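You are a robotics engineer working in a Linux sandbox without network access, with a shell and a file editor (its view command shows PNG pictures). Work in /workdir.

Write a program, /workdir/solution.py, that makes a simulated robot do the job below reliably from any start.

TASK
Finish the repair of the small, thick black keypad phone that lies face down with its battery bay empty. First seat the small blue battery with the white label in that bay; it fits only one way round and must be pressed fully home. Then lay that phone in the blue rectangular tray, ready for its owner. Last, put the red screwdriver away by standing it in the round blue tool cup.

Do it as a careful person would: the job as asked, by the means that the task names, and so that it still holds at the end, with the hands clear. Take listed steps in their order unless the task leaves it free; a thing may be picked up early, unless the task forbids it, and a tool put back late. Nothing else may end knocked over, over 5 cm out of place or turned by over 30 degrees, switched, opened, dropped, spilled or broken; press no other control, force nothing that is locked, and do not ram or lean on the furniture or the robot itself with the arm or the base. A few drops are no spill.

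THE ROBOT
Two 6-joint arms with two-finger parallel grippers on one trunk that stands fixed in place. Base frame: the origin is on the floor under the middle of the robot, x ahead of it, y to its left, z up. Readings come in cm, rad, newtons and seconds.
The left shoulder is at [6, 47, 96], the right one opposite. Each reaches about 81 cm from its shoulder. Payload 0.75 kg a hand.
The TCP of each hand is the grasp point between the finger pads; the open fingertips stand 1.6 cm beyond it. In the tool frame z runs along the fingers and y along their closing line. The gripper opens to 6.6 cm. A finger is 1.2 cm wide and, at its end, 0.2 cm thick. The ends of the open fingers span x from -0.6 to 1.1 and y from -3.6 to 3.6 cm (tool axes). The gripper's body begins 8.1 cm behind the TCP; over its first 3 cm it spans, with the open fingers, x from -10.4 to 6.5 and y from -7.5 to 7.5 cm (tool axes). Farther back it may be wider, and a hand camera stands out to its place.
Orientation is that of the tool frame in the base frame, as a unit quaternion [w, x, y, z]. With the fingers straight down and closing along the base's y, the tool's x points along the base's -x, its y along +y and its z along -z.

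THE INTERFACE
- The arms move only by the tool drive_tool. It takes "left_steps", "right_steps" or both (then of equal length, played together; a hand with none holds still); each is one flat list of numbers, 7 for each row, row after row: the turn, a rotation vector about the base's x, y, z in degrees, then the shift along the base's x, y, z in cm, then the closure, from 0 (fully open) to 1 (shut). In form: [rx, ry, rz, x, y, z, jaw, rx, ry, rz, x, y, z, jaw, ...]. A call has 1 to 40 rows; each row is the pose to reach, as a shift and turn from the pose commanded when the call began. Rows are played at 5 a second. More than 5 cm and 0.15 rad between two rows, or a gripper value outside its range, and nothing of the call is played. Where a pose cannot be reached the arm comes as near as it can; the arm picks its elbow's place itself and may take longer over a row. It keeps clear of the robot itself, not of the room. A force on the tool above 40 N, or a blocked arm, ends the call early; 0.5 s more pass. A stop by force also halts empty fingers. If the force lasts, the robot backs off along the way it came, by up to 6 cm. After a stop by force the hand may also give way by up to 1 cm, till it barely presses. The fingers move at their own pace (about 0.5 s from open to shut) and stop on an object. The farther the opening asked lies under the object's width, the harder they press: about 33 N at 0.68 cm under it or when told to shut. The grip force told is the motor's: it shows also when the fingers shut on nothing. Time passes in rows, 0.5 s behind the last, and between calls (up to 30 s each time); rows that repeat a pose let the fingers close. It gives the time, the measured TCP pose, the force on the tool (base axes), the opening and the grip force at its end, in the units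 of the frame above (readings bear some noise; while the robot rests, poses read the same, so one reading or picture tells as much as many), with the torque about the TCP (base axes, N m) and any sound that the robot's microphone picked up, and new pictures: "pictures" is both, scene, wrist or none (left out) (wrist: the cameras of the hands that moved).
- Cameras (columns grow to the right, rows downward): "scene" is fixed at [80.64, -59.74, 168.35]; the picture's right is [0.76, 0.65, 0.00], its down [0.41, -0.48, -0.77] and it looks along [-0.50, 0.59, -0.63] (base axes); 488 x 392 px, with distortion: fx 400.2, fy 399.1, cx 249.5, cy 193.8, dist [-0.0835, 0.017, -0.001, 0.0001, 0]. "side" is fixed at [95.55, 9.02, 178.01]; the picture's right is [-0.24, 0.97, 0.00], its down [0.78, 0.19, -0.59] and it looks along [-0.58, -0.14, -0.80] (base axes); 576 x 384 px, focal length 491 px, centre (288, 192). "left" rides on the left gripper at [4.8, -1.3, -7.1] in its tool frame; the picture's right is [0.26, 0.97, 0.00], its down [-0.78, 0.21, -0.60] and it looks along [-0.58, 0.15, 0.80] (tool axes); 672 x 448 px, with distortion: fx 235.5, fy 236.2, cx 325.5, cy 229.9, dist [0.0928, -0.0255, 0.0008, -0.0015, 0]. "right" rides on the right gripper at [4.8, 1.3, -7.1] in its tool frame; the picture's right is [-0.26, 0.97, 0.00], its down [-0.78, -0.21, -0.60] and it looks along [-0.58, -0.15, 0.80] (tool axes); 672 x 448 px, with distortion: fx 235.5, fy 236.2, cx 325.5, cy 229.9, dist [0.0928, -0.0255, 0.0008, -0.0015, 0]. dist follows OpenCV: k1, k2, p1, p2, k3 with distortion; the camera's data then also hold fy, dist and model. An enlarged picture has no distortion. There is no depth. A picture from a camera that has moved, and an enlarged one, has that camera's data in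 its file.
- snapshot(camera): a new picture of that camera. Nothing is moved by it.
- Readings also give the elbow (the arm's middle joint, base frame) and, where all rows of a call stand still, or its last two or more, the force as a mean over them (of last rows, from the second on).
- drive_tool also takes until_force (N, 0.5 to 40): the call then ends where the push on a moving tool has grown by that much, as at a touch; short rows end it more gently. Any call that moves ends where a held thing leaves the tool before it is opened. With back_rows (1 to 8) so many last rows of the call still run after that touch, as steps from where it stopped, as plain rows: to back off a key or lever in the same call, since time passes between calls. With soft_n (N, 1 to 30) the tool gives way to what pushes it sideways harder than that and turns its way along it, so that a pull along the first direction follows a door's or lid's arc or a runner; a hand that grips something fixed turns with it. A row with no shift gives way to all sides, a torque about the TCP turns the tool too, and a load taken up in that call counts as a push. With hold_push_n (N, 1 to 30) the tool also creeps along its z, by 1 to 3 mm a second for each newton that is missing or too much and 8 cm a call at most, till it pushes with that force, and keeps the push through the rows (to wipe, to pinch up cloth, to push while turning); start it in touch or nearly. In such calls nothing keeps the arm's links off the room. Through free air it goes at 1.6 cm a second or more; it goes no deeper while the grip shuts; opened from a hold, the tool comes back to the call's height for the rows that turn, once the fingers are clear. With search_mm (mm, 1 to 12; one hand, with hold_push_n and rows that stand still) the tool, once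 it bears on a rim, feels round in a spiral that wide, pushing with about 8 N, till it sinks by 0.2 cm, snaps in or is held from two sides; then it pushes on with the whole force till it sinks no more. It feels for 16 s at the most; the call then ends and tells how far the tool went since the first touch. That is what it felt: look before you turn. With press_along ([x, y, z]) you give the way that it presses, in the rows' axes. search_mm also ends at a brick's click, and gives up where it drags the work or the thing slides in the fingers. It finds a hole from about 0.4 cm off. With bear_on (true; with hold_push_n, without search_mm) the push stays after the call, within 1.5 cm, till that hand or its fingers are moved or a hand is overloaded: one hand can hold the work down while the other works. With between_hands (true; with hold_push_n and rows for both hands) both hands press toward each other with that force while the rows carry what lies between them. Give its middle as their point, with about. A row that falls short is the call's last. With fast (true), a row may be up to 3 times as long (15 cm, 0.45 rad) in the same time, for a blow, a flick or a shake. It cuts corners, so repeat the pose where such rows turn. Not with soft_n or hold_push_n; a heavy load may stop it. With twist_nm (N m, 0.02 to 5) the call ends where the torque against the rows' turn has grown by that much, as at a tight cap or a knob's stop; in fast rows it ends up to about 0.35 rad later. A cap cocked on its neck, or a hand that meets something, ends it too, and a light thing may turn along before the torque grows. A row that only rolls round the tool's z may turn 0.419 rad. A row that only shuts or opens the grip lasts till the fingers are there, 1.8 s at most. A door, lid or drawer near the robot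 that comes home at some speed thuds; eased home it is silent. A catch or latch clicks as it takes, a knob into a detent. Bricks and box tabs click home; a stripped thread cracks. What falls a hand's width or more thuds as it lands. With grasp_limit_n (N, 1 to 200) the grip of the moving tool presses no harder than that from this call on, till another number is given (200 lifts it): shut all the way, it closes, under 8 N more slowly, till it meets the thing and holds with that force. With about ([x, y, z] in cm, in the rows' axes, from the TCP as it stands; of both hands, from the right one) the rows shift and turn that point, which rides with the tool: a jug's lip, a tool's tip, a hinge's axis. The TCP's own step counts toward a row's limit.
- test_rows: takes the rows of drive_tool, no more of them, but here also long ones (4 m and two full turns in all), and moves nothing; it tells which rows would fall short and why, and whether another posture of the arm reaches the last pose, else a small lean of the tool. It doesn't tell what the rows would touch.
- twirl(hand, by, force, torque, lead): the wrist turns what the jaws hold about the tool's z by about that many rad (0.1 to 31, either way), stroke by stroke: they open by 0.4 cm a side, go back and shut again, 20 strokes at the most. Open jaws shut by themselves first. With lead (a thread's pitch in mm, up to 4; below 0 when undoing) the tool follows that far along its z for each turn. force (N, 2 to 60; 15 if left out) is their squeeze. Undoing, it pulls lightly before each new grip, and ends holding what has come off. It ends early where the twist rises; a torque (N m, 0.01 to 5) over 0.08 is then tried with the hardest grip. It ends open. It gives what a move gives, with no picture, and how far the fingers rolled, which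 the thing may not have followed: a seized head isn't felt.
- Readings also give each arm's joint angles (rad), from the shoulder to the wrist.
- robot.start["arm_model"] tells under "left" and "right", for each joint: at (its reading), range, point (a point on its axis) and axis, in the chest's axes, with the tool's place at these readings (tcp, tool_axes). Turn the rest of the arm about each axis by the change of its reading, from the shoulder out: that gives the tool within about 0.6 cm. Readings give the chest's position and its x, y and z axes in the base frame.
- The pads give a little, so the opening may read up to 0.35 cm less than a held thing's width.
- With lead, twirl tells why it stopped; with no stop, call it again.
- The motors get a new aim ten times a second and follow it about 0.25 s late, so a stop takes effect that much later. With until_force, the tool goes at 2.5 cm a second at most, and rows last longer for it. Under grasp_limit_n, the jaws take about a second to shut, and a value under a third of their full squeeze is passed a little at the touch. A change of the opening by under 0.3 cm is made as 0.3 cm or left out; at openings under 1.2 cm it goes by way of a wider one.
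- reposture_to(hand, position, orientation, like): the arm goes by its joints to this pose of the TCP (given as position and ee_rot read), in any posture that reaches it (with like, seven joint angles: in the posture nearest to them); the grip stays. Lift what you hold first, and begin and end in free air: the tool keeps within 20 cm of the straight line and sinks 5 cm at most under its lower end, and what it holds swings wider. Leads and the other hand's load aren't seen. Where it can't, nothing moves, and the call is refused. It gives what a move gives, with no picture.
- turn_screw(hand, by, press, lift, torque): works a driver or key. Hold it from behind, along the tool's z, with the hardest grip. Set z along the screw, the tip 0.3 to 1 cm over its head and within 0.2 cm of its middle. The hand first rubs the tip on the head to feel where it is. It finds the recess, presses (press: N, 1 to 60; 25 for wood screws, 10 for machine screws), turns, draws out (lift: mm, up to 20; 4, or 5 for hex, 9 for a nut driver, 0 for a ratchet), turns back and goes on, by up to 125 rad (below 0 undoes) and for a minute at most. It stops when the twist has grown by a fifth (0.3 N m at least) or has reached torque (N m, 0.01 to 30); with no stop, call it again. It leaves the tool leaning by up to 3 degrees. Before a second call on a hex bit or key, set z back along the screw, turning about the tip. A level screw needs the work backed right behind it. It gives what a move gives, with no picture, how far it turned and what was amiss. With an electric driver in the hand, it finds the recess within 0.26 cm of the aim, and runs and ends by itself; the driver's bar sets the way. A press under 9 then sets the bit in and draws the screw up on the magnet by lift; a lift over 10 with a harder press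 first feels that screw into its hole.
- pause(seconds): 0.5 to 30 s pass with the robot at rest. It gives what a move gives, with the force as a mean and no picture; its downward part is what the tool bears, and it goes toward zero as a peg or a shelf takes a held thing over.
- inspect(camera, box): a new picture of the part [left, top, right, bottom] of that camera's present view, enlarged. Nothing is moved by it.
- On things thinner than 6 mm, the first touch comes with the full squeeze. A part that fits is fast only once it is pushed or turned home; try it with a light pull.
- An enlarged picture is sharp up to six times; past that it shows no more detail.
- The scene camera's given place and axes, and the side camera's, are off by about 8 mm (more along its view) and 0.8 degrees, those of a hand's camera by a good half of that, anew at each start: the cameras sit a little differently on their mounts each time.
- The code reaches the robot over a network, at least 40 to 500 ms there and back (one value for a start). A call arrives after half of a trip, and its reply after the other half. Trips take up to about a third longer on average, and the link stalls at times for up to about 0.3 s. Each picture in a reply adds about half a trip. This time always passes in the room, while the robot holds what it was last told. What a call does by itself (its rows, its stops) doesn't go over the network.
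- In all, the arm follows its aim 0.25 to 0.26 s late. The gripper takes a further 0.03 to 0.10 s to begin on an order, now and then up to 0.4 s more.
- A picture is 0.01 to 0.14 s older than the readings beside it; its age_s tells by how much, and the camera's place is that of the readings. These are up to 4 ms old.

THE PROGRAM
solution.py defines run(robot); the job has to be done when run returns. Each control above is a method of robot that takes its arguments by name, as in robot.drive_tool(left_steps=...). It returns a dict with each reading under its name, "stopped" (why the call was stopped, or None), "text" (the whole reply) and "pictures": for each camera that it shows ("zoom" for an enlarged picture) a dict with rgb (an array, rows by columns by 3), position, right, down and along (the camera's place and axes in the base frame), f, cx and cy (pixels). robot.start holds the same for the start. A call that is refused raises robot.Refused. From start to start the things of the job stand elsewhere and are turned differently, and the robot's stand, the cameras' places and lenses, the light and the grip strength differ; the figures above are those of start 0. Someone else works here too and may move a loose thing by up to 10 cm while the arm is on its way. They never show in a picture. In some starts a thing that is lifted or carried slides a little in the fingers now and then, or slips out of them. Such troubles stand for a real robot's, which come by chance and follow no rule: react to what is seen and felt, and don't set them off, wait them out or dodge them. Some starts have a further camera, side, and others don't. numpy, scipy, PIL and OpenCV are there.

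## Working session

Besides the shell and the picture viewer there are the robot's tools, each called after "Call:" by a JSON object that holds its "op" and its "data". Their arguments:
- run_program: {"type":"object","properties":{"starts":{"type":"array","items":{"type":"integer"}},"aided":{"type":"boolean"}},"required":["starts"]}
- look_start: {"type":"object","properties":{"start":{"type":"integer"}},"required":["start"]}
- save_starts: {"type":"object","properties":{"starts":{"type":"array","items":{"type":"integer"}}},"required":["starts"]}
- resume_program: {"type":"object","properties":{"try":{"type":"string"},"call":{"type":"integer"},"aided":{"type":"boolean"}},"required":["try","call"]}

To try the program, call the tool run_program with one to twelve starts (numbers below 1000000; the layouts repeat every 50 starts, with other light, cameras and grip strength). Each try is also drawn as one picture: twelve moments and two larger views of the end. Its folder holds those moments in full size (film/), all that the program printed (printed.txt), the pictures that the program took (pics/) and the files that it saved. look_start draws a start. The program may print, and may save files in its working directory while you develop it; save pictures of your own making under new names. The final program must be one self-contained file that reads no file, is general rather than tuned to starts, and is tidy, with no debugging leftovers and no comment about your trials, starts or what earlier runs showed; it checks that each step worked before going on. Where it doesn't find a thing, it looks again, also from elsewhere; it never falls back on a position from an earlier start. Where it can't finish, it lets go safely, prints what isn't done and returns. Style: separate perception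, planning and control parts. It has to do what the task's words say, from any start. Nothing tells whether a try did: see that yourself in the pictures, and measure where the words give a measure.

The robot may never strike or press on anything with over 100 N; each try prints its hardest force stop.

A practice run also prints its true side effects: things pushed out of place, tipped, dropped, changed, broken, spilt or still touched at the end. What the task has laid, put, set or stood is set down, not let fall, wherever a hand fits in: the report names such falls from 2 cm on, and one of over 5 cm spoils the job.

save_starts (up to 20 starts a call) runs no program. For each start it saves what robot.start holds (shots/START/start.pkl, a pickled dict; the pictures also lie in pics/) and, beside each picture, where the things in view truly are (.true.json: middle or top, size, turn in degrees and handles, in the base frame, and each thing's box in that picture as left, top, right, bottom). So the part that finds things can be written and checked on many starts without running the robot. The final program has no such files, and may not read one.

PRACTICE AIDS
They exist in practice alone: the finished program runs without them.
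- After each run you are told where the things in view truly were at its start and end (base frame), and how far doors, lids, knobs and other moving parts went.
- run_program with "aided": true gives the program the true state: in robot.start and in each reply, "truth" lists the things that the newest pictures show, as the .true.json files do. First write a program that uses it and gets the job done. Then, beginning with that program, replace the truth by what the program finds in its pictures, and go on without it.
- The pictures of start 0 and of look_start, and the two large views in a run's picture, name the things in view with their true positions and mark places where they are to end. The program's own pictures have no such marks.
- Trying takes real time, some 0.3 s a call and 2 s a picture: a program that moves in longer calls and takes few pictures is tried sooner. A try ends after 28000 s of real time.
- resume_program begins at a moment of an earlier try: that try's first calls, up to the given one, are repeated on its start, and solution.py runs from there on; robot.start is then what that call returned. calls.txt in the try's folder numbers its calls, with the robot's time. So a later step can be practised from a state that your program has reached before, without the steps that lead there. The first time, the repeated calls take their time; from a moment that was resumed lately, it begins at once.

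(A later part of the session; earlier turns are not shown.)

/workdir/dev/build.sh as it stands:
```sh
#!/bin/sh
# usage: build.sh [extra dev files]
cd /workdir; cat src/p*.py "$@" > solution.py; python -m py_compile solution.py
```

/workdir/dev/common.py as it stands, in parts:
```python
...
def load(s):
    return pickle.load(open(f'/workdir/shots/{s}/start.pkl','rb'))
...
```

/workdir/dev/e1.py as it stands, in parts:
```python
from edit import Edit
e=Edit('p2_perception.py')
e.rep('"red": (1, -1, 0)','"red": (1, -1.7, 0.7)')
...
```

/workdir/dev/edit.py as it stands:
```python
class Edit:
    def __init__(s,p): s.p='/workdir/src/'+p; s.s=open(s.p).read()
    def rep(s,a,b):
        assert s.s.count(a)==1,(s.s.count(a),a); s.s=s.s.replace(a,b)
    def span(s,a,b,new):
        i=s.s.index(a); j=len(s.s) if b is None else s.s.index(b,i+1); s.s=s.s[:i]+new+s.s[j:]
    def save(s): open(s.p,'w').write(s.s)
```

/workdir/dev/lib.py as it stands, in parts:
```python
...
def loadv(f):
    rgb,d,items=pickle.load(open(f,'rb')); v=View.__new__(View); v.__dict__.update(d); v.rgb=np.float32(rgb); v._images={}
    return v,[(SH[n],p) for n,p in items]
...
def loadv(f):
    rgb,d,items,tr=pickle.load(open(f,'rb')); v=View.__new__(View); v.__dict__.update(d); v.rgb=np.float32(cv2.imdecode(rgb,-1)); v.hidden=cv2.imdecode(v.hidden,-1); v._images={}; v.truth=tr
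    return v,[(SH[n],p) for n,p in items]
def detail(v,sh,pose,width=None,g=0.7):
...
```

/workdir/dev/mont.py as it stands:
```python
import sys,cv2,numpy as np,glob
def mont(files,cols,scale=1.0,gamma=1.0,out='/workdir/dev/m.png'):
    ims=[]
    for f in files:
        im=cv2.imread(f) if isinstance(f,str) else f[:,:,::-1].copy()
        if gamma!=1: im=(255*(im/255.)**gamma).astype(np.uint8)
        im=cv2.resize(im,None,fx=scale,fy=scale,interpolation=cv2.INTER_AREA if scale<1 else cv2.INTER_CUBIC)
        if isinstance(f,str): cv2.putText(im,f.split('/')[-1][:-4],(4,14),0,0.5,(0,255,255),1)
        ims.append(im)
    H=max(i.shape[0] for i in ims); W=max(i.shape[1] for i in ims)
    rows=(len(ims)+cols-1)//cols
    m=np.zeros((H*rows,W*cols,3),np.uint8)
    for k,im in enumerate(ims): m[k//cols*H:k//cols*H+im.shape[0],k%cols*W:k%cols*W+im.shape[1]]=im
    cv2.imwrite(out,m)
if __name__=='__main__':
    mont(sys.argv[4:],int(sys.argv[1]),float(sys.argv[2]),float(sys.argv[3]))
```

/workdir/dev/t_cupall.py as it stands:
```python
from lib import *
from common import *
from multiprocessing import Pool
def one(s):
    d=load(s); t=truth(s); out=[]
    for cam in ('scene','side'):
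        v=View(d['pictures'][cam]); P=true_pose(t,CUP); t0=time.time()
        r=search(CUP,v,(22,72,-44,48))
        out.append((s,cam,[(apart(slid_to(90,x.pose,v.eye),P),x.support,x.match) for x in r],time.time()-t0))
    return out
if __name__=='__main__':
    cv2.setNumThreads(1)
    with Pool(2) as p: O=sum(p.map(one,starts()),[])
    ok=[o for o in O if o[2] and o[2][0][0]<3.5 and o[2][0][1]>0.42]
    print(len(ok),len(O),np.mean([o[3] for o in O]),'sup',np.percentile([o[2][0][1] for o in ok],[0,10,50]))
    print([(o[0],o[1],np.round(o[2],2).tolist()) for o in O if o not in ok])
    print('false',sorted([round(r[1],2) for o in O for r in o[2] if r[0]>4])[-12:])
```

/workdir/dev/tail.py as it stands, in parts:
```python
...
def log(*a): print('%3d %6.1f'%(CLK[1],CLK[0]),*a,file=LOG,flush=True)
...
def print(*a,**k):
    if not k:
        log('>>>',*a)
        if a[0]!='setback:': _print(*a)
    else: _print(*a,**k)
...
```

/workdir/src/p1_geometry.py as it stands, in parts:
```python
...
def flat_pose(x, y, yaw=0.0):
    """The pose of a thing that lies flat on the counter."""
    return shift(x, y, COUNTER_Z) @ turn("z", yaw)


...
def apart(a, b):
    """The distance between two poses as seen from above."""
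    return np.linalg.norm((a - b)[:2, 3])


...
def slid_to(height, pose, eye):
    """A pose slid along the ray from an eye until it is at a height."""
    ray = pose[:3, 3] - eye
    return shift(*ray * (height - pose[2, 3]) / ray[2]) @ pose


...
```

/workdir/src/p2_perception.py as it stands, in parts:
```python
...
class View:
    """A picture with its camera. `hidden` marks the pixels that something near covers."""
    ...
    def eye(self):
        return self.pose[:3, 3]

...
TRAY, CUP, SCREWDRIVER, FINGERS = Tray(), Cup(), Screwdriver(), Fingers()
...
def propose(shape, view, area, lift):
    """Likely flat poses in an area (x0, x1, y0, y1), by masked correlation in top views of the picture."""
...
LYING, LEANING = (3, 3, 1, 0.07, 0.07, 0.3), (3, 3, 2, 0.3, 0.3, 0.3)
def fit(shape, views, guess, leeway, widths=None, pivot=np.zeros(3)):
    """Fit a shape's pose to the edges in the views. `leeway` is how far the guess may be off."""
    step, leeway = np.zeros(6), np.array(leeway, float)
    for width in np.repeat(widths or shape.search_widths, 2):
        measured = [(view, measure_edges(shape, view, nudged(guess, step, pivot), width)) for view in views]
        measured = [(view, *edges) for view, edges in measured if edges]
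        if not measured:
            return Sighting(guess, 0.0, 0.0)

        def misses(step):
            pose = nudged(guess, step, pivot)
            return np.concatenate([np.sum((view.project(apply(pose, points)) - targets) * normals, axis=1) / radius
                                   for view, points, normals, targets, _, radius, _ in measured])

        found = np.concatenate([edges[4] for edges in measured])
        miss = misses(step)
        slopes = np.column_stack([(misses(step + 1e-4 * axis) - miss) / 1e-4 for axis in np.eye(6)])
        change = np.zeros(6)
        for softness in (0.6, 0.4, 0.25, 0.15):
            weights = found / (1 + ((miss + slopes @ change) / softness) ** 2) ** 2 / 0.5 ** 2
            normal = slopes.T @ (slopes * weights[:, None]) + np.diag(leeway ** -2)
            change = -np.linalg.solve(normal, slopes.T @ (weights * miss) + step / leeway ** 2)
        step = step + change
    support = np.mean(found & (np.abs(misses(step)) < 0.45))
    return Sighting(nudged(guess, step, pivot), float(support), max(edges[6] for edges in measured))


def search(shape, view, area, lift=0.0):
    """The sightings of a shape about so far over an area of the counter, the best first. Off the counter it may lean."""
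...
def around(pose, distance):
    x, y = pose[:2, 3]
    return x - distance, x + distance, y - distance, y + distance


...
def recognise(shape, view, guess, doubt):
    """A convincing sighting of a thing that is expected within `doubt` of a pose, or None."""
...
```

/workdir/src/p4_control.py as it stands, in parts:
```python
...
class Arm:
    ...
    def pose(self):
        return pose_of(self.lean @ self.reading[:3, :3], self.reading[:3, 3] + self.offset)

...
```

```bash
cd /workdir/dev; python - <<'E'
from edit import Edit
e=Edit('p2_perception.py')
e.rep('''    step, leeway = np.zeros(6), np.array(leeway, float)
''','''    step, leeway = np.zeros(6), np.array([*leeway[:5], 1e-3 if shape is CUP else leeway[5]])
''')
e.save()
E
python t_cupall.py
python - <<'E'
from lib import *
from PIL import Image
run='/workdir/runs/040_start338/pics/'
def pic(n):
    d=json.load(open(run+n+'.json')); d['rgb']=np.array(Image.open(run+n+'.png').convert('RGB')); return d
v=View(pic('103_zoom')); area=around(flat_pose(61.9,14.3),13)
t=time.time();S=search(CUP,v,area); print([(s.pose[:3,3],round(s.support,2),round(s.seen,2),round(s.match,2)) for s in S],time.time()-t)
p,m=propose(CUP,v,area,0)[0]; s=fit(CUP,[v],p,LYING); print(s.pose[:3,3],s.support)
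E
cat t_cup.py | head -30
```

```text
100 100 0.22010541677474976 sup [0.68 0.88 0.99]
[]
false [0.44, 0.46, 0.47, 0.47, 0.47, 0.51, 0.55, 0.57, 0.57, 0.59, 0.61, 0.61]
[(array([62.41, 12.22, 89.51]), 0.57, np.float64(1.0), 0.52)] 0.17330718040466309
[60.52  9.46 90.04] 0.17647058823529413
from lib import *
for run in sorted(glob.glob('/workdir/runs/%s_*'%sys.argv[1])):
    fs=sorted(glob.glob(run+'/v*.pkl')); 
    red=[i for i,f in enumerate(fs) if '_red' in f]
    if not red: continue
    helds=[i for i,f in enumerate(fs) if '_held' in f and i<red[-1]]
    i=helds[-1]; v,it=loadv(fs[i]); T=v.truth
    cups=[loadv(f) for f in fs[:i] if '_Cup' in f and 'FAIL' not in f]; cups=[c for c in cups if c[0].eye[2]<150]
    if not cups: continue
    cup=cups[-1][1][0][1]; s=it[0][1]
    if 'red screwdriver' not in T: continue
    ts=np.array(T['red screwdriver']['centre']); tc=np.array(T['blue tool cup']['centre'])
    mid=apply(s,[0,-0.6,0])
    last=[os.path.basename(f)[5:-4] for f in fs[i+1:i+2]]
    v2,it2=loadv(fs[i+1]); t2=np.array(v2.truth['red screwdriver']['centre'])
    print(os.path.basename(run),'believed',(mid-cup[:3,3]),'true',ts-tc+[0,0,4.25],'err %.1f'%np.linalg.norm((mid-cup[:3,3]-(ts-tc))[:2]),last,'then',t2-tc+[0,0,4.25])
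```

```bash
cd /workdir/dev; cat > t_recup.py <<'E'
from lib import *
import re
from multiprocessing import Pool
def one(a):
    f,doubt,sup=a
    v,it=loadv(f); r=recognise(CUP,v,it[1][1],doubt)
    return f,v.eye[2]>140,sup,(r.support if r else None),(apart(slid_to(90,r.pose,v.eye),slid_to(90,it[0][1],v.eye)) if r and sup else None)
if __name__=='__main__':
    J=[]
    for pre in sys.argv[1:]:
      for run in sorted(glob.glob('/workdir/runs/%s_*'%pre)):
        if not os.path.exists(run+'/log.txt'): continue
        for l in open(run+'/log.txt'):
            m=re.search(r'(v\d+_Cup\w*) doubt ([\d.]+)(?: sup ([\d.]+))?',l)
            if m and os.path.exists(run+'/'+m[1]+'.pkl'): J.append((run+'/'+m[1]+'.pkl',float(m[2]),m[3] and float(m[3])))
    cv2.setNumThreads(1)
    with Pool(2) as p: O=p.map(one,J,4)
    for fixed in (True,False):
        o=[x for x in O if x[1]==fixed]
        both=[x for x in o if x[2] and x[3]]
        print('fixed' if fixed else 'hand',len(o),'both',len(both),'sup old/new',np.mean([x[2] for x in both]),np.mean([x[3] for x in both]),'move',np.percentile([x[4] for x in both],[50,90,100]))
        print(' lost',[(x[0][14:],x[2]) for x in o if x[2] and not x[3]]); print(' won',[(x[0][14:],round(x[3],2)) for x in o if x[3] and not x[2]])
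E
time python t_recup.py 034 035 038 039 040
```

```text
fixed 542 both 531 sup old/new 0.9760640301318269 0.9764971843996056 move [0.01 0.03 0.14]
 lost []
 won []
hand 143 both 89 sup old/new 0.9511235955056181 0.9448990138634559 move [0.02 0.05 0.09]
 lost [('038_start1009/v024_Cup.pkl', 1.0)]
 won [('034_start233/v053_Cup_FAIL.pkl', 0.97)]
real	0m44.062s
user	1m22.133s
sys	0m4.293s
```

```bash
cd /workdir/dev; grep v024_Cup ../runs/038_start1009/log.txt; python - <<'E'
from lib import *
v,it=loadv('/workdir/runs/038_start1009/v024_Cup.pkl')
s=fit(CUP,[v],it[0][1],LYING,CUP.search_widths[2:]); print(s.support,s.seen)
mont([detail(v,CUP,it[0][1]),detail(v,CUP,s.pose)],2,1)
E
```

```text
 70  157.2 v024_Cup doubt 2.9534113020282686 sup 1.00 seen 0.59 delta [ 1.09  1.25 -0.05 -0.02  0.24  1.58] TRUE err (1.1 0.0 -43.2) foot 90.0
1.0 0.5882352941176471
```

```bash
cd /workdir; dev/build.sh dev/tail.py && wc -l solution.py
```

```text
2226 solution.py
```

Call:
{"op": "run_program", "data": {"starts": [351,374,391,399,386,397,383,360,359,388,372,385]}}

```text
start 351: the program ran to its end; ended at 317 s after 194 calls; force stops 0; side effects: none; picture: runs/041_start351/film.png
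truly, at the start (base frame, cm): keypad phone middle [42.2, -19.6, 90.7], turned 91.0 degrees; blue parts tray middle [42.1, 5.9, 91.7], turned -30.0 degrees; red screwdriver middle [43.9, -9.8, 90.5], turned 73.0 degrees; blue tool cup middle [66.1, -7.5, 94.3], turned -90.0 degrees; swivel cap middle [49.4, -11.5, 90.6], turned to -0.0 degrees (shut 0.0, open 360.0); blue battery middle [49.0, -33.0, 90.3], turned -90.0 degrees; phone battery middle [64.2, -22.1, 90.7], turned -36.0 degrees
truly, at the end (base frame, cm): keypad phone middle [42.0, 6.0, 91.1], turned 149.0 degrees; blue parts tray middle [42.1, 5.9, 91.7], turned -30.0 degrees; red screwdriver middle [63.7, -8.0, 95.9], turned 49.0 degrees; blue tool cup middle [66.1, -7.5, 94.3], turned -90.0 degrees; blue battery middle [42.8, 7.3, 91.5], turned 149.0 degrees
truly, parts that move: swivel cap turns from 0 (shut) to 360 (open) degrees: -0 at the start, -0 to -0 on the way, -0 at the end; power button slides from 0 (shut) to 1 (open) mm: -0 at the start, -0 to -0 on the way, -0 at the end; left board screw turns from 0 (shut) to 1080 (open) degrees: 0 at the start, 0 to 0 on the way, 0 at the end; swivel cap turns from 0 (shut) to 360 (open) degrees: -0 at the start, -0 to -0 on the way, -0 at the end; swivel cap turns from 0 (shut) to 360 (open) degrees: 0 at the start, 0 to 0 on the way, 0 at the end; tweezers leg turns from 0 (shut) to 3 (open) degrees: 3 at the start, 3 to 3 on the way, 3 at the end; swivel cap turns from 0 (shut) to 360 (open) degrees: 5 at the start, 5 to 5 on the way, 5 at the end; swivel cap turns from 0 (shut) to 360 (open) degrees: 5 at the start, 5 to 5 on the way, 5 at the end
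Done: the battery is home, the phone lies in the tray and the screwdriver stands in the cup.

start 374: the program ran to its end; ended at 404 s after 195 calls; force stops 0; side effects: none; picture: runs/041_start374/film.png
truly, at the start (base frame, cm): keypad phone middle [41.6, -7.1, 90.7], turned -172.0 degrees; blue parts tray middle [39.5, 29.0, 91.7], turned -82.0 degrees; red screwdriver middle [31.8, 2.9, 90.5], turned 49.0 degrees; blue tool cup middle [52.6, 10.0, 94.3], turned -178.0 degrees; swivel cap middle [36.2, -0.8, 90.6], turned to -0.0 degrees (shut 0.0, open 360.0); blue battery middle [44.0, -18.0, 90.3], turned -90.0 degrees; phone battery middle [59.2, -7.1, 90.7], turned -36.0 degrees; silver middle frame middle [54.6, 31.2, 90.3], turned -2.0 degrees; opened phone middle [59.9, -6.1, 90.8], turned -36.0 degrees; red work mat top [61.3, -17.3, 90.3], turned -90.0 degrees
truly, at the end (base frame, cm): keypad phone middle [39.4, 28.9, 91.1], turned -82.0 degrees; blue parts tray middle [39.5, 29.0, 91.7], turned -82.0 degrees; red screwdriver middle [51.9, 7.7, 95.9], turned 158.0 degrees; blue tool cup middle [52.6, 10.0, 94.3], turned -178.0 degrees; blue battery middle [37.9, 28.7, 91.5], turned -82.0 degrees; silver middle frame middle [54.6, 31.2, 90.3], turned -2.0 degrees; old screen middle [61.1, -36.5, 90.1], turned -91.0 degrees; white glue tube middle [62.0, -36.2, 91.4], turned -78.0 degrees; swivel cap middle [51.2, 6.5, 101.5], turned to -1.8 degrees (shut 0.0, open 360.0); plum 6.5 inch screen guard middle [60.0, -26.4, 90.0], turned -77.0 degrees
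truly, parts that move: swivel cap turns from 0 (shut) to 360 (open) degrees: -0 at the start, -1.8 to -0 on the way, -1.8 at the end; power button slides from 0 (shut) to 1 (open) mm: -0 at the start, -0 to -0 on the way, -0 at the end; swivel cap turns from 0 (shut) to 360 (open) degrees: -0 at the start, -0.3 to -0 on the way, -0.3 at the end; swivel cap turns from 0 (shut) to 360 (open) degrees: 0 at the start, 0 to 0 on the way, 0 at the end; tweezers leg turns from 0 (shut) to 3 (open) degrees: 3 at the start, 3 to 3 on the way, 3 at the end; swivel cap turns from 0 (shut) to 360 (open) degrees: -0.4 at the start, -0.4 to -0.4 on the way, -0.4 at the end; swivel cap turns from 0 (shut) to 360 (open) degrees: -0.7 at the start, -0.7 to -0.7 on the way, -0.7 at the end; swivel cap turns from 0 (shut) to 360 (open) degrees: -0.7 at the start, -0.7 to -0.7 on the way, -0.7 at the end
Done: the battery is home, the phone lies in the tray and the screwdriver stands in the cup.

start 391: the program ran to its end; ended at 467 s after 299 calls; force stops 0; side effects: none; picture: runs/041_start391/film.png
truly, at the start (base frame, cm): keypad phone middle [30.7, -11.8, 90.7], turned -143.0 degrees; blue parts tray middle [38.4, 28.2, 91.7], turned 124.0 degrees; red screwdriver middle [35.5, 6.2, 90.5], turned 17.0 degrees; blue tool cup middle [63.3, 8.2, 94.3], turned -83.0 degrees; swivel cap middle [37.2, 0.7, 90.6], turned to -0.0 degrees (shut 0.0, open 360.0); blue battery middle [44.0, -18.0, 90.3], turned -90.0 degrees; phone battery middle [59.2, -7.1, 90.7], turned -36.0 degrees; opened phone middle [59.9, -6.1, 90.8], turned -36.0 degrees; red work mat top [61.3, -17.3, 90.3], turned -90.0 degrees; silver middle frame middle [54.6, 31.2, 90.3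], turned -2.0 degrees
truly, at the end (base frame, cm): keypad phone middle [38.4, 28.1, 91.1], turned -56.0 degrees; blue parts tray middle [38.4, 28.2, 91.7], turned 124.0 degrees; red screwdriver middle [64.7, 6.2, 95.9], turned -151.0 degrees; blue tool cup middle [63.3, 8.2, 94.3], turned -83.0 degrees; blue battery middle [37.2, 27.3, 91.5], turned -56.0 degrees; silver middle frame middle [54.6, 31.2, 90.3], turned -2.0 degrees; old screen middle [61.1, -36.5, 90.1], turned -91.0 degrees; white glue tube middle [62.0, -36.2, 91.4], turned -78.0 degrees; plum 6.5 inch screen guard middle [60.0, -26.4, 90.0], turned -77.0 degrees
truly, parts that move: swivel cap turns from 0 (shut) to 360 (open) degrees: -0 at the start, -0 to -0 on the way, -0 at the end; power button slides from 0 (shut) to 1 (open) mm: -0 at the start, -0 to -0 on the way, -0 at the end; left board screw turns from 0 (shut) to 1080 (open) degrees: 0 at the start, 0 to 0 on the way, 0 at the end; swivel cap turns from 0 (shut) to 360 (open) degrees: -0 at the start, -0 to -0 on the way, -0 at the end; swivel cap turns from 0 (shut) to 360 (open) degrees: 0 at the start, 0 to 0 on the way, 0 at the end; tweezers leg turns from 0 (shut) to 3 (open) degrees: 3 at the start, 3 to 3 on the way, 3 at the end; swivel cap turns from 0 (shut) to 360 (open) degrees: -0.7 at the start, -0.7 to -0.7 on the way, -0.7 at the end; swivel cap turns from 0 (shut) to 360 (open) degrees: -0.9 at the start, -0.9 to -0.9 on the way, -0.9 at the end
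Done: the battery is home, the phone lies in the tray and the screwdriver stands in the cup.

start 399: the program ran to its end; ended at 311 s after 185 calls; force stops 0; side effects: none; picture: runs/041_start399/film.png
truly, at the start (base frame, cm): keypad phone middle [41.6, -11.5, 90.7], turned 110.0 degrees; blue parts tray middle [41.5, 22.0, 91.7], turned 123.0 degrees; red screwdriver middle [36.9, -1.8, 90.5], turned -87.0 degrees; blue tool cup middle [53.8, 1.3, 94.3], turned -7.0 degrees; swivel cap middle [31.1, -2.1, 90.6], turned to -0.0 degrees (shut 0.0, open 360.0); blue battery middle [44.0, -28.0, 90.3], turned -90.0 degrees; phone battery middle [59.2, -17.1, 90.7], turned -36.0 degrees; silver middle frame middle [54.6, 21.2, 90.3], turned -2.0 degrees; opened phone middle [59.9, -16.1, 90.8], turned -36.0 degrees; red work mat top [61.3, -27.3, 90.3], turned -90.0 degrees; plum 6.5 inch screen guard middle [60.0, -36.4, 90.0], turned -77.0 degrees
truly, at the end (base frame, cm): keypad phone middle [41.5, 22.1, 91.1], turned 123.0 degrees; blue parts tray middle [41.5, 22.0, 91.7], turned 123.0 degrees; red screwdriver middle [55.2, 2.8, 95.8], turned 121.0 degrees; blue tool cup middle [53.8, 1.3, 94.3], turned -7.0 degrees; blue battery middle [42.8, 23.0, 91.5], turned 123.0 degrees; silver middle frame middle [54.6, 21.2, 90.3], turned -2.0 degrees; plum 6.5 inch screen guard middle [60.0, -36.4, 90.0], turned -77.0 degrees; old screen middle [61.1, -46.5, 90.1], turned -91.0 degrees; white glue tube middle [62.0, -46.1, 91.4], turned -78.0 degrees
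truly, parts that move: swivel cap turns from 0 (shut) to 360 (open) degrees: -0 at the start, -0 to -0 on the way, -0 at the end; swivel cap turns from 0 (shut) to 360 (open) degrees: -0 at the start, -0 to -0 on the way, -0 at the end; swivel cap turns from 0 (shut) to 360 (open) degrees: 0 at the start, 0 to 0 on the way, 0 at the end; tweezers leg turns from 0 (shut) to 3 (open) degrees: 3 at the start, 3 to 3 on the way, 3 at the end; power button slides from 0 (shut) to 1 (open) mm: -0 at the start, -0 to -0 on the way, -0 at the end; swivel cap turns from 0 (shut) to 360 (open) degrees: 0.9 at the start, 0.9 to 0.9 on the way, 0.9 at the end; swivel cap turns from 0 (shut) to 360 (open) degrees: 1.7 at the start, 1.7 to 1.7 on the way, 1.7 at the end; swivel cap turns from 0 (shut) to 360 (open) degrees: 1.7 at the start, 1.7 to 1.7 on the way, 1.7 at the end
Done: the battery is home, the phone lies in the tray and the screwdriver stands in the cup.

start 386: the program ran to its end; ended at 865 s after 555 calls; force stops 0; side effects: none; picture: runs/041_start386/film.png
truly, at the start (base frame, cm): keypad phone middle [45.5, -7.5, 90.7], turned 38.0 degrees; blue parts tray middle [48.8, 24.6, 91.7], turned -1.0 degrees; red screwdriver middle [37.5, 5.8, 90.5], turned -16.0 degrees; blue tool cup middle [66.1, 7.5, 94.3], turned -90.0 degrees; swivel cap middle [35.9, 0.3, 90.6], turned to -0.0 degrees (shut 0.0, open 360.0); blue battery middle [49.0, -18.0, 90.3], turned -90.0 degrees
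truly, at the end (base frame, cm): keypad phone middle [36.5, -10.4, 90.7], turned 180.0 degrees; blue parts tray middle [48.8, 24.6, 91.7], turned -1.0 degrees; red screwdriver middle [37.5, 5.8, 90.5], turned -16.0 degrees; blue tool cup middle [66.1, 7.5, 94.3], turned -90.0 degrees; blue battery middle [36.5, -8.8, 91.1], turned 176.0 degrees; silver middle frame middle [59.6, 31.2, 90.3], turned -2.0 degrees
truly, parts that move: swivel cap turns from 0 (shut) to 360 (open) degrees: -0 at the start, -0 to -0 on the way, -0 at the end; swivel cap turns from 0 (shut) to 360 (open) degrees: -0 at the start, -0 to -0 on the way, -0 at the end; swivel cap turns from 0 (shut) to 360 (open) degrees: 0 at the start, 0 to 0 on the way, 0 at the end; left board screw turns from 0 (shut) to 1080 (open) degrees: 0 at the start, 0 to 0 on the way, 0 at the end; right board screw turns from 0 (shut) to 1080 (open) degrees: 0 at the start, 0 to 0 on the way, 0 at the end; tweezers leg turns from 0 (shut) to 3 (open) degrees: 3 at the start, 3 to 3 on the way, 3 at the end; power button slides from 0 (shut) to 1 (open) mm: -0 at the start, -0 to -0 on the way, -0 at the end
Not done: laying the phone in the tray, standing the screwdriver in the cup; the phone with its battery has shifted in the fingers

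start 397: the program ran to its end; ended at 348 s after 186 calls; force stops 0; side effects: none; picture: runs/041_start397/film.png
truly, at the start (base frame, cm): keypad phone middle [46.9, 4.4, 90.7], turned 140.0 degrees; blue parts tray middle [38.9, 23.3, 91.7], turned -88.0 degrees; red screwdriver middle [36.4, 11.4, 90.5], turned 152.0 degrees; blue tool cup middle [59.0, 19.2, 94.3], turned 162.0 degrees; swivel cap middle [39.1, 16.5, 90.6], turned to -0.0 degrees (shut 0.0, open 360.0); silver middle frame middle [59.6, 36.2, 90.3], turned -2.0 degrees
truly, at the end (base frame, cm): keypad phone middle [38.9, 23.3, 91.1], turned -89.0 degrees; blue parts tray middle [38.9, 23.3, 91.7], turned -88.0 degrees; red screwdriver middle [60.4, 18.1, 95.6], turned 117.0 degrees; blue tool cup middle [59.0, 19.2, 94.3], turned 162.0 degrees; blue battery middle [37.3, 23.2, 91.5], turned -88.0 degrees; silver middle frame middle [59.6, 36.2, 90.3], turned -2.0 degrees
truly, parts that move: swivel cap turns from 0 (shut) to 360 (open) degrees: -0 at the start, -0 to -0 on the way, -0 at the end; swivel cap turns from 0 (shut) to 360 (open) degrees: -0 at the start, -0 to -0 on the way, -0 at the end; swivel cap turns from 0 (shut) to 360 (open) degrees: 0 at the start, 0 to 0 on the way, 0 at the end; tweezers leg turns from 0 (shut) to 3 (open) degrees: 3 at the start, 3 to 3 on the way, 3 at the end; power button slides from 0 (shut) to 1 (open) mm: -0 at the start, -0 to -0 on the way, -0 at the end; left board screw turns from 0 (shut) to 1080 (open) degrees: 0 at the start, 0 to 0 on the way, 0 at the end; right board screw turns from 0 (shut) to 1080 (open) degrees: 0 at the start, 0 to 0 on the way, 0 at the end; swivel cap turns from 0 (shut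) to 360 (open) degrees: -1.6 at the start, -1.6 to -1.6 on the way, -1.6 at the end
Done: the battery is home, the phone lies in the tray and the screwdriver stands in the cup.

start 383: the program ran to its end; ended at 486 s after 243 calls; force stops 0; side effects: none; picture: runs/041_start383/film.png
truly, at the start (base frame, cm): keypad phone middle [34.9, -9.6, 90.7], turned -74.0 degrees; blue parts tray middle [32.4, 18.9, 91.7], turned -109.0 degrees; red screwdriver middle [38.8, -0.5, 90.5], turned 73.0 degrees; blue tool cup middle [54.1, 12.7, 94.3], turned -2.0 degrees; blue battery middle [44.0, -23.0, 90.3], turned -90.0 degrees; swivel cap middle [44.3, -2.2, 90.6], turned to -0.0 degrees (shut 0.0, open 360.0); silver middle frame middle [54.6, 26.2, 90.3], turned -2.0 degrees; phone battery middle [59.2, -12.1, 90.7], turned -36.0 degrees; opened phone middle [59.9, -11.1, 90.8], turned -36.0 degrees; red work mat top [61.3, -22.3, 90.3], turned -90.0 degrees
truly, at the end (base frame, cm): keypad phone middle [32.4, 18.8, 91.1], turned -109.0 degrees; blue parts tray middle [32.4, 18.9, 91.7], turned -109.0 degrees; red screwdriver middle [56.4, 12.6, 95.9], turned -23.0 degrees; blue tool cup middle [54.1, 12.7, 94.3], turned -2.0 degrees; blue battery middle [31.0, 19.3, 91.5], turned -109.0 degrees; silver middle frame middle [54.6, 26.2, 90.3], turned -2.0 degrees; old screen middle [61.1, -41.5, 90.1], turned -91.0 degrees; plum 6.5 inch screen guard middle [60.0, -31.4, 90.0], turned -77.0 degrees; white glue tube middle [62.0, -41.1, 91.4], turned -78.0 degrees
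truly, parts that move: swivel cap turns from 0 (shut) to 360 (open) degrees: -0 at the start, -0 to 60.8 on the way, 58.2 at the end; swivel cap turns from 0 (shut) to 360 (open) degrees: -0 at the start, -0 to -0 on the way, -0 at the end; swivel cap turns from 0 (shut) to 360 (open) degrees: 0 at the start, 0 to 0 on the way, 0 at the end; tweezers leg turns from 0 (shut) to 3 (open) degrees: 3 at the start, 3 to 3 on the way, 3 at the end; power button slides from 0 (shut) to 1 (open) mm: -0 at the start, -0 to -0 on the way, -0 at the end; swivel cap turns from 0 (shut) to 360 (open) degrees: 58.9 at the start, 58.9 to 59 on the way, 59 at the end; swivel cap turns from 0 (shut) to 360 (open) degrees: 59 at the start, 59 to 59 on the way, 59 at the end; swivel cap turns from 0 (shut) to 360 (open) degrees: 59 at the start, 59 to 59 on the way, 59 at the end
Done: the battery is home, the phone lies in the tray and the screwdriver stands in the cup.

start 360: the program ran to its end; ended at 267 s after 164 calls; force stops 0; side effects: none; picture: runs/041_start360/film.png
truly, at the start (base frame, cm): keypad phone middle [38.2, -12.7, 90.7], turned -131.0 degrees; blue parts tray middle [34.8, 22.5, 91.7], turned -30.0 degrees; red screwdriver middle [42.0, 0.3, 90.5], turned 164.0 degrees; blue tool cup middle [58.2, 8.5, 94.3], turned -96.0 degrees; swivel cap middle [43.6, 5.8, 90.6], turned to -0.0 degrees (shut 0.0, open 360.0); blue battery middle [49.0, -18.0, 90.3], turned -90.0 degrees
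truly, at the end (base frame, cm): keypad phone middle [34.7, 22.4, 91.1], turned -30.0 degrees; blue parts tray middle [34.8, 22.5, 91.7], turned -30.0 degrees; red screwdriver middle [60.6, 8.6, 95.9], turned 82.0 degrees; blue tool cup middle [58.2, 8.5, 94.3], turned -96.0 degrees; blue battery middle [33.9, 21.0, 91.5], turned -30.0 degrees; silver middle frame middle [59.6, 31.2, 90.3], turned -2.0 degrees
truly, parts that move: swivel cap turns from 0 (shut) to 360 (open) degrees: -0 at the start, -0 to -0 on the way, -0 at the end; swivel cap turns from 0 (shut) to 360 (open) degrees: -0 at the start, -0 to -0 on the way, 0 at the end; swivel cap turns from 0 (shut) to 360 (open) degrees: 0 at the start, 0 to 0 on the way, 0 at the end; left board screw turns from 0 (shut) to 1080 (open) degrees: 0 at the start, 0 to 0 on the way, 0 at the end; tweezers leg turns from 0 (shut) to 3 (open) degrees: 3 at the start, 3 to 3 on the way, 3 at the end; power button slides from 0 (shut) to 1 (open) mm: -0 at the start, -0 to -0 on the way, -0 at the end; swivel cap turns from 0 (shut) to 360 (open) degrees: 0.1 at the start, 0.1 to 0.1 on the way, 0.1 at the end; swivel cap turns from 0 (shut) to 360 (open) degrees: 0.1 at the start, 0.1 to 0.1 on the way, 0.1 at the end
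Done: the battery is home, the phone lies in the tray and the screwdriver stands in the cup.

start 359: the program ran to its end; ended at 302 s after 183 calls; force stops 0; side effects: none; picture: runs/041_start359/film.png
truly, at the start (base frame, cm): keypad phone middle [41.2, -3.2, 90.7], turned -15.0 degrees; blue parts tray middle [39.4, 24.7, 91.7], turned -164.0 degrees; red screwdriver middle [49.3, 9.7, 90.5], turned 3.0 degrees; blue tool cup middle [58.0, 14.6, 94.3], turned 45.0 degrees; blue battery middle [49.0, -18.0, 90.3], turned -90.0 degrees; swivel cap middle [49.6, 4.0, 90.6], turned to -0.0 degrees (shut 0.0, open 360.0)
truly, at the end (base frame, cm): keypad phone middle [39.3, 24.7, 91.1], turned 15.0 degrees; blue parts tray middle [39.4, 24.7, 91.7], turned -164.0 degrees; red screwdriver middle [59.0, 12.7, 95.8], turned 20.0 degrees; blue tool cup middle [58.0, 14.6, 94.3], turned 45.0 degrees; blue battery middle [39.8, 23.2, 91.5], turned 15.0 degrees; silver middle frame middle [59.6, 31.2, 90.3], turned -2.0 degrees
truly, parts that move: swivel cap turns from 0 (shut) to 360 (open) degrees: -0 at the start, -0 to -0 on the way, -0 at the end; swivel cap turns from 0 (shut) to 360 (open) degrees: -0 at the start, -0.8 to -0 on the way, -0.8 at the end; left board screw turns from 0 (shut) to 1080 (open) degrees: 0 at the start, 0 to 0 on the way, 0 at the end; right board screw turns from 0 (shut) to 1080 (open) degrees: 0 at the start, 0 to 0 on the way, 0 at the end; SIM tray slides from 0 (shut) to 22 (open) mm: 0 at the start, 0 to 0 on the way, 0 at the end; swivel cap turns from 0 (shut) to 360 (open) degrees: 0 at the start, 0 to 0 on the way, 0 at the end; tweezers leg turns from 0 (shut) to 3 (open) degrees: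 3 at the start, 3 to 3 on the way, 3 at the end; power button slides from 0 (shut) to 1 (open) mm: -0 at the start, -0 to -0 on the way, -0 at the end
Done: the battery is home, the phone lies in the tray and the screwdriver stands in the cup.

start 388: the program ran to its end; ended at 290 s after 166 calls; force stops 0; side effects: none; picture: runs/041_start388/film.png
truly, at the start (base frame, cm): keypad phone middle [35.4, 0.5, 90.7], turned 165.0 degrees; blue parts tray middle [34.3, 22.9, 91.7], turned -137.0 degrees; red screwdriver middle [44.9, 7.6, 90.5], turned -4.0 degrees; blue tool cup middle [61.1, 12.5, 94.3], turned -90.0 degrees; blue battery middle [44.0, -13.0, 90.3], turned -90.0 degrees; swivel cap middle [44.6, 1.8, 90.6], turned to -0.0 degrees (shut 0.0, open 360.0); phone battery middle [59.2, -2.1, 90.7], turned -36.0 degrees; opened phone middle [59.9, -1.1, 90.8], turned -36.0 degrees; red work mat top [61.3, -12.3, 90.3], turned -90.0 degrees; plum 6.5 inch screen guard middle [60.0, -21.4, 90.0], turned -77.0 degrees
truly, at the end (base frame, cm): keypad phone middle [34.3, 22.9, 91.1], turned 42.0 degrees; blue parts tray middle [34.3, 22.9, 91.7], turned -137.0 degrees; red screwdriver middle [62.5, 12.6, 95.5], turned -5.0 degrees; blue tool cup middle [61.1, 12.5, 94.3], turned -90.0 degrees; blue battery middle [35.3, 21.8, 91.5], turned 42.0 degrees; silver middle frame middle [54.6, 36.2, 90.3], turned -2.0 degrees; old screen middle [61.1, -31.5, 90.1], turned -91.0 degrees; white glue tube middle [62.0, -31.1, 91.4], turned -78.0 degrees
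truly, parts that move: swivel cap turns from 0 (shut) to 360 (open) degrees: -0 at the start, -0 to -0 on the way, -0 at the end; power button slides from 0 (shut) to 1 (open) mm: -0 at the start, -0 to -0 on the way, -0 at the end; left board screw turns from 0 (shut) to 1080 (open) degrees: 0 at the start, 0 to 0 on the way, 0 at the end; right board screw turns from 0 (shut) to 1080 (open) degrees: 0 at the start, 0 to 0 on the way, 0 at the end; swivel cap turns from 0 (shut) to 360 (open) degrees: -0 at the start, -0 to -0 on the way, -0 at the end; swivel cap turns from 0 (shut) to 360 (open) degrees: 0 at the start, 0 to 0 on the way, 0 at the end; tweezers leg turns from 0 (shut) to 3 (open) degrees: 3 at the start, 3 to 3 on the way, 3 at the end; swivel cap turns from 0 (shut) to 360 (open) degrees: -0 at the start, -0 to -0 on the way, -0 at the end
Done: the battery is home, the phone lies in the tray and the screwdriver stands in the cup.

start 372: the program ran to its end; ended at 360 s after 202 calls; force stops 0; side effects: none; picture: runs/041_start372/film.png
truly, at the start (base frame, cm): keypad phone middle [45.1, -8.4, 90.7], turned 158.0 degrees; blue parts tray middle [37.1, 17.4, 91.7], turned -43.0 degrees; red screwdriver middle [46.2, 3.6, 90.5], turned 62.0 degrees; blue tool cup middle [64.2, 3.6, 94.3], turned 2.0 degrees; swivel cap middle [51.3, 0.9, 90.6], turned to -0.0 degrees (shut 0.0, open 360.0); blue battery middle [49.0, -23.0, 90.3], turned -90.0 degrees
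truly, at the end (base frame, cm): keypad phone middle [37.1, 17.4, 91.1], turned 137.0 degrees; blue parts tray middle [37.1, 17.4, 91.7], turned -43.0 degrees; red screwdriver middle [61.7, 3.4, 95.9], turned 120.0 degrees; blue tool cup middle [64.2, 3.6, 94.3], turned 2.0 degrees; blue battery middle [38.1, 18.6, 91.5], turned 137.0 degrees; silver middle frame middle [59.6, 26.2, 90.3], turned -2.0 degrees
truly, parts that move: swivel cap turns from 0 (shut) to 360 (open) degrees: -0 at the start, -0 to -0 on the way, -0 at the end; swivel cap turns from 0 (shut) to 360 (open) degrees: -0 at the start, -0 to -0 on the way, -0 at the end; swivel cap turns from 0 (shut) to 360 (open) degrees: 0 at the start, 0 to 0 on the way, 0 at the end; tweezers leg turns from 0 (shut) to 3 (open) degrees: 3 at the start, 3 to 3 on the way, 3 at the end; left board screw turns from 0 (shut) to 1080 (open) degrees: 0 at the start, 0 to 0 on the way, 0 at the end; right board screw turns from 0 (shut) to 1080 (open) degrees: 0 at the start, 0 to 0 on the way, 0 at the end; power button slides from 0 (shut) to 1 (open) mm: -0 at the start, -0 to -0 on the way, -0 at the end; swivel cap turns from 0 (shut) to 360 (open) degrees: -0.3 at the start, -0.3 to -0.3 on the way, -0.3 at the end
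Done: the battery is home, the phone lies in the tray and the screwdriver stands in the cup.

start 385: the program ran to its end; ended at 436 s after 258 calls; force stops 0; side effects: none; picture: runs/041_start385/film.png
truly, at the start (base frame, cm): keypad phone middle [37.9, -14.3, 90.7], turned -113.0 degrees; blue parts tray middle [41.8, 16.9, 91.7], turned 175.0 degrees; red screwdriver middle [49.1, -0.5, 90.5], turned -58.0 degrees; blue tool cup middle [59.2, 11.3, 94.3], turned 150.0 degrees; swivel cap middle [44.1, -3.5, 90.6], turned to -0.0 degrees (shut 0.0, open 360.0); blue battery middle [49.0, -23.0, 90.3], turned -90.0 degrees; silver middle frame middle [59.6, 26.2, 90.3], turned -2.0 degrees
truly, at the end (base frame, cm): keypad phone middle [41.7, 16.9, 91.1], turned -5.0 degrees; blue parts tray middle [41.8, 16.9, 91.7], turned 175.0 degrees; red screwdriver middle [60.5, 9.4, 95.9], turned 46.0 degrees; blue tool cup middle [59.2, 11.3, 94.3], turned 150.0 degrees; blue battery middle [41.5, 15.3, 91.5], turned -6.0 degrees; silver middle frame middle [59.6, 26.2, 90.3], turned -2.0 degrees
truly, parts that move: swivel cap turns from 0 (shut) to 360 (open) degrees: -0 at the start, -0 to 1.2 on the way, 1.2 at the end; swivel cap turns from 0 (shut) to 360 (open) degrees: -0 at the start, -0 to -0 on the way, -0 at the end; swivel cap turns from 0 (shut) to 360 (open) degrees: 0 at the start, 0 to 0 on the way, 0 at the end; tweezers leg turns from 0 (shut) to 3 (open) degrees: 3 at the start, 3 to 3 on the way, 3 at the end; power button slides from 0 (shut) to 1 (open) mm: -0 at the start, -0 to -0 on the way, -0 at the end; swivel cap turns from 0 (shut) to 360 (open) degrees: -1 at the start, -1 to -1 on the way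, -1 at the end; swivel cap turns from 0 (shut) to 360 (open) degrees: -0.8 at the start, -0.8 to -0.8 on the way, -0.8 at the end; swivel cap turns from 0 (shut) to 360 (open) degrees: -0.8 at the start, -0.8 to -0.8 on the way, -0.8 at the end
Done: the battery is home, the phone lies in the tray and the screwdriver stands in the cup.
```

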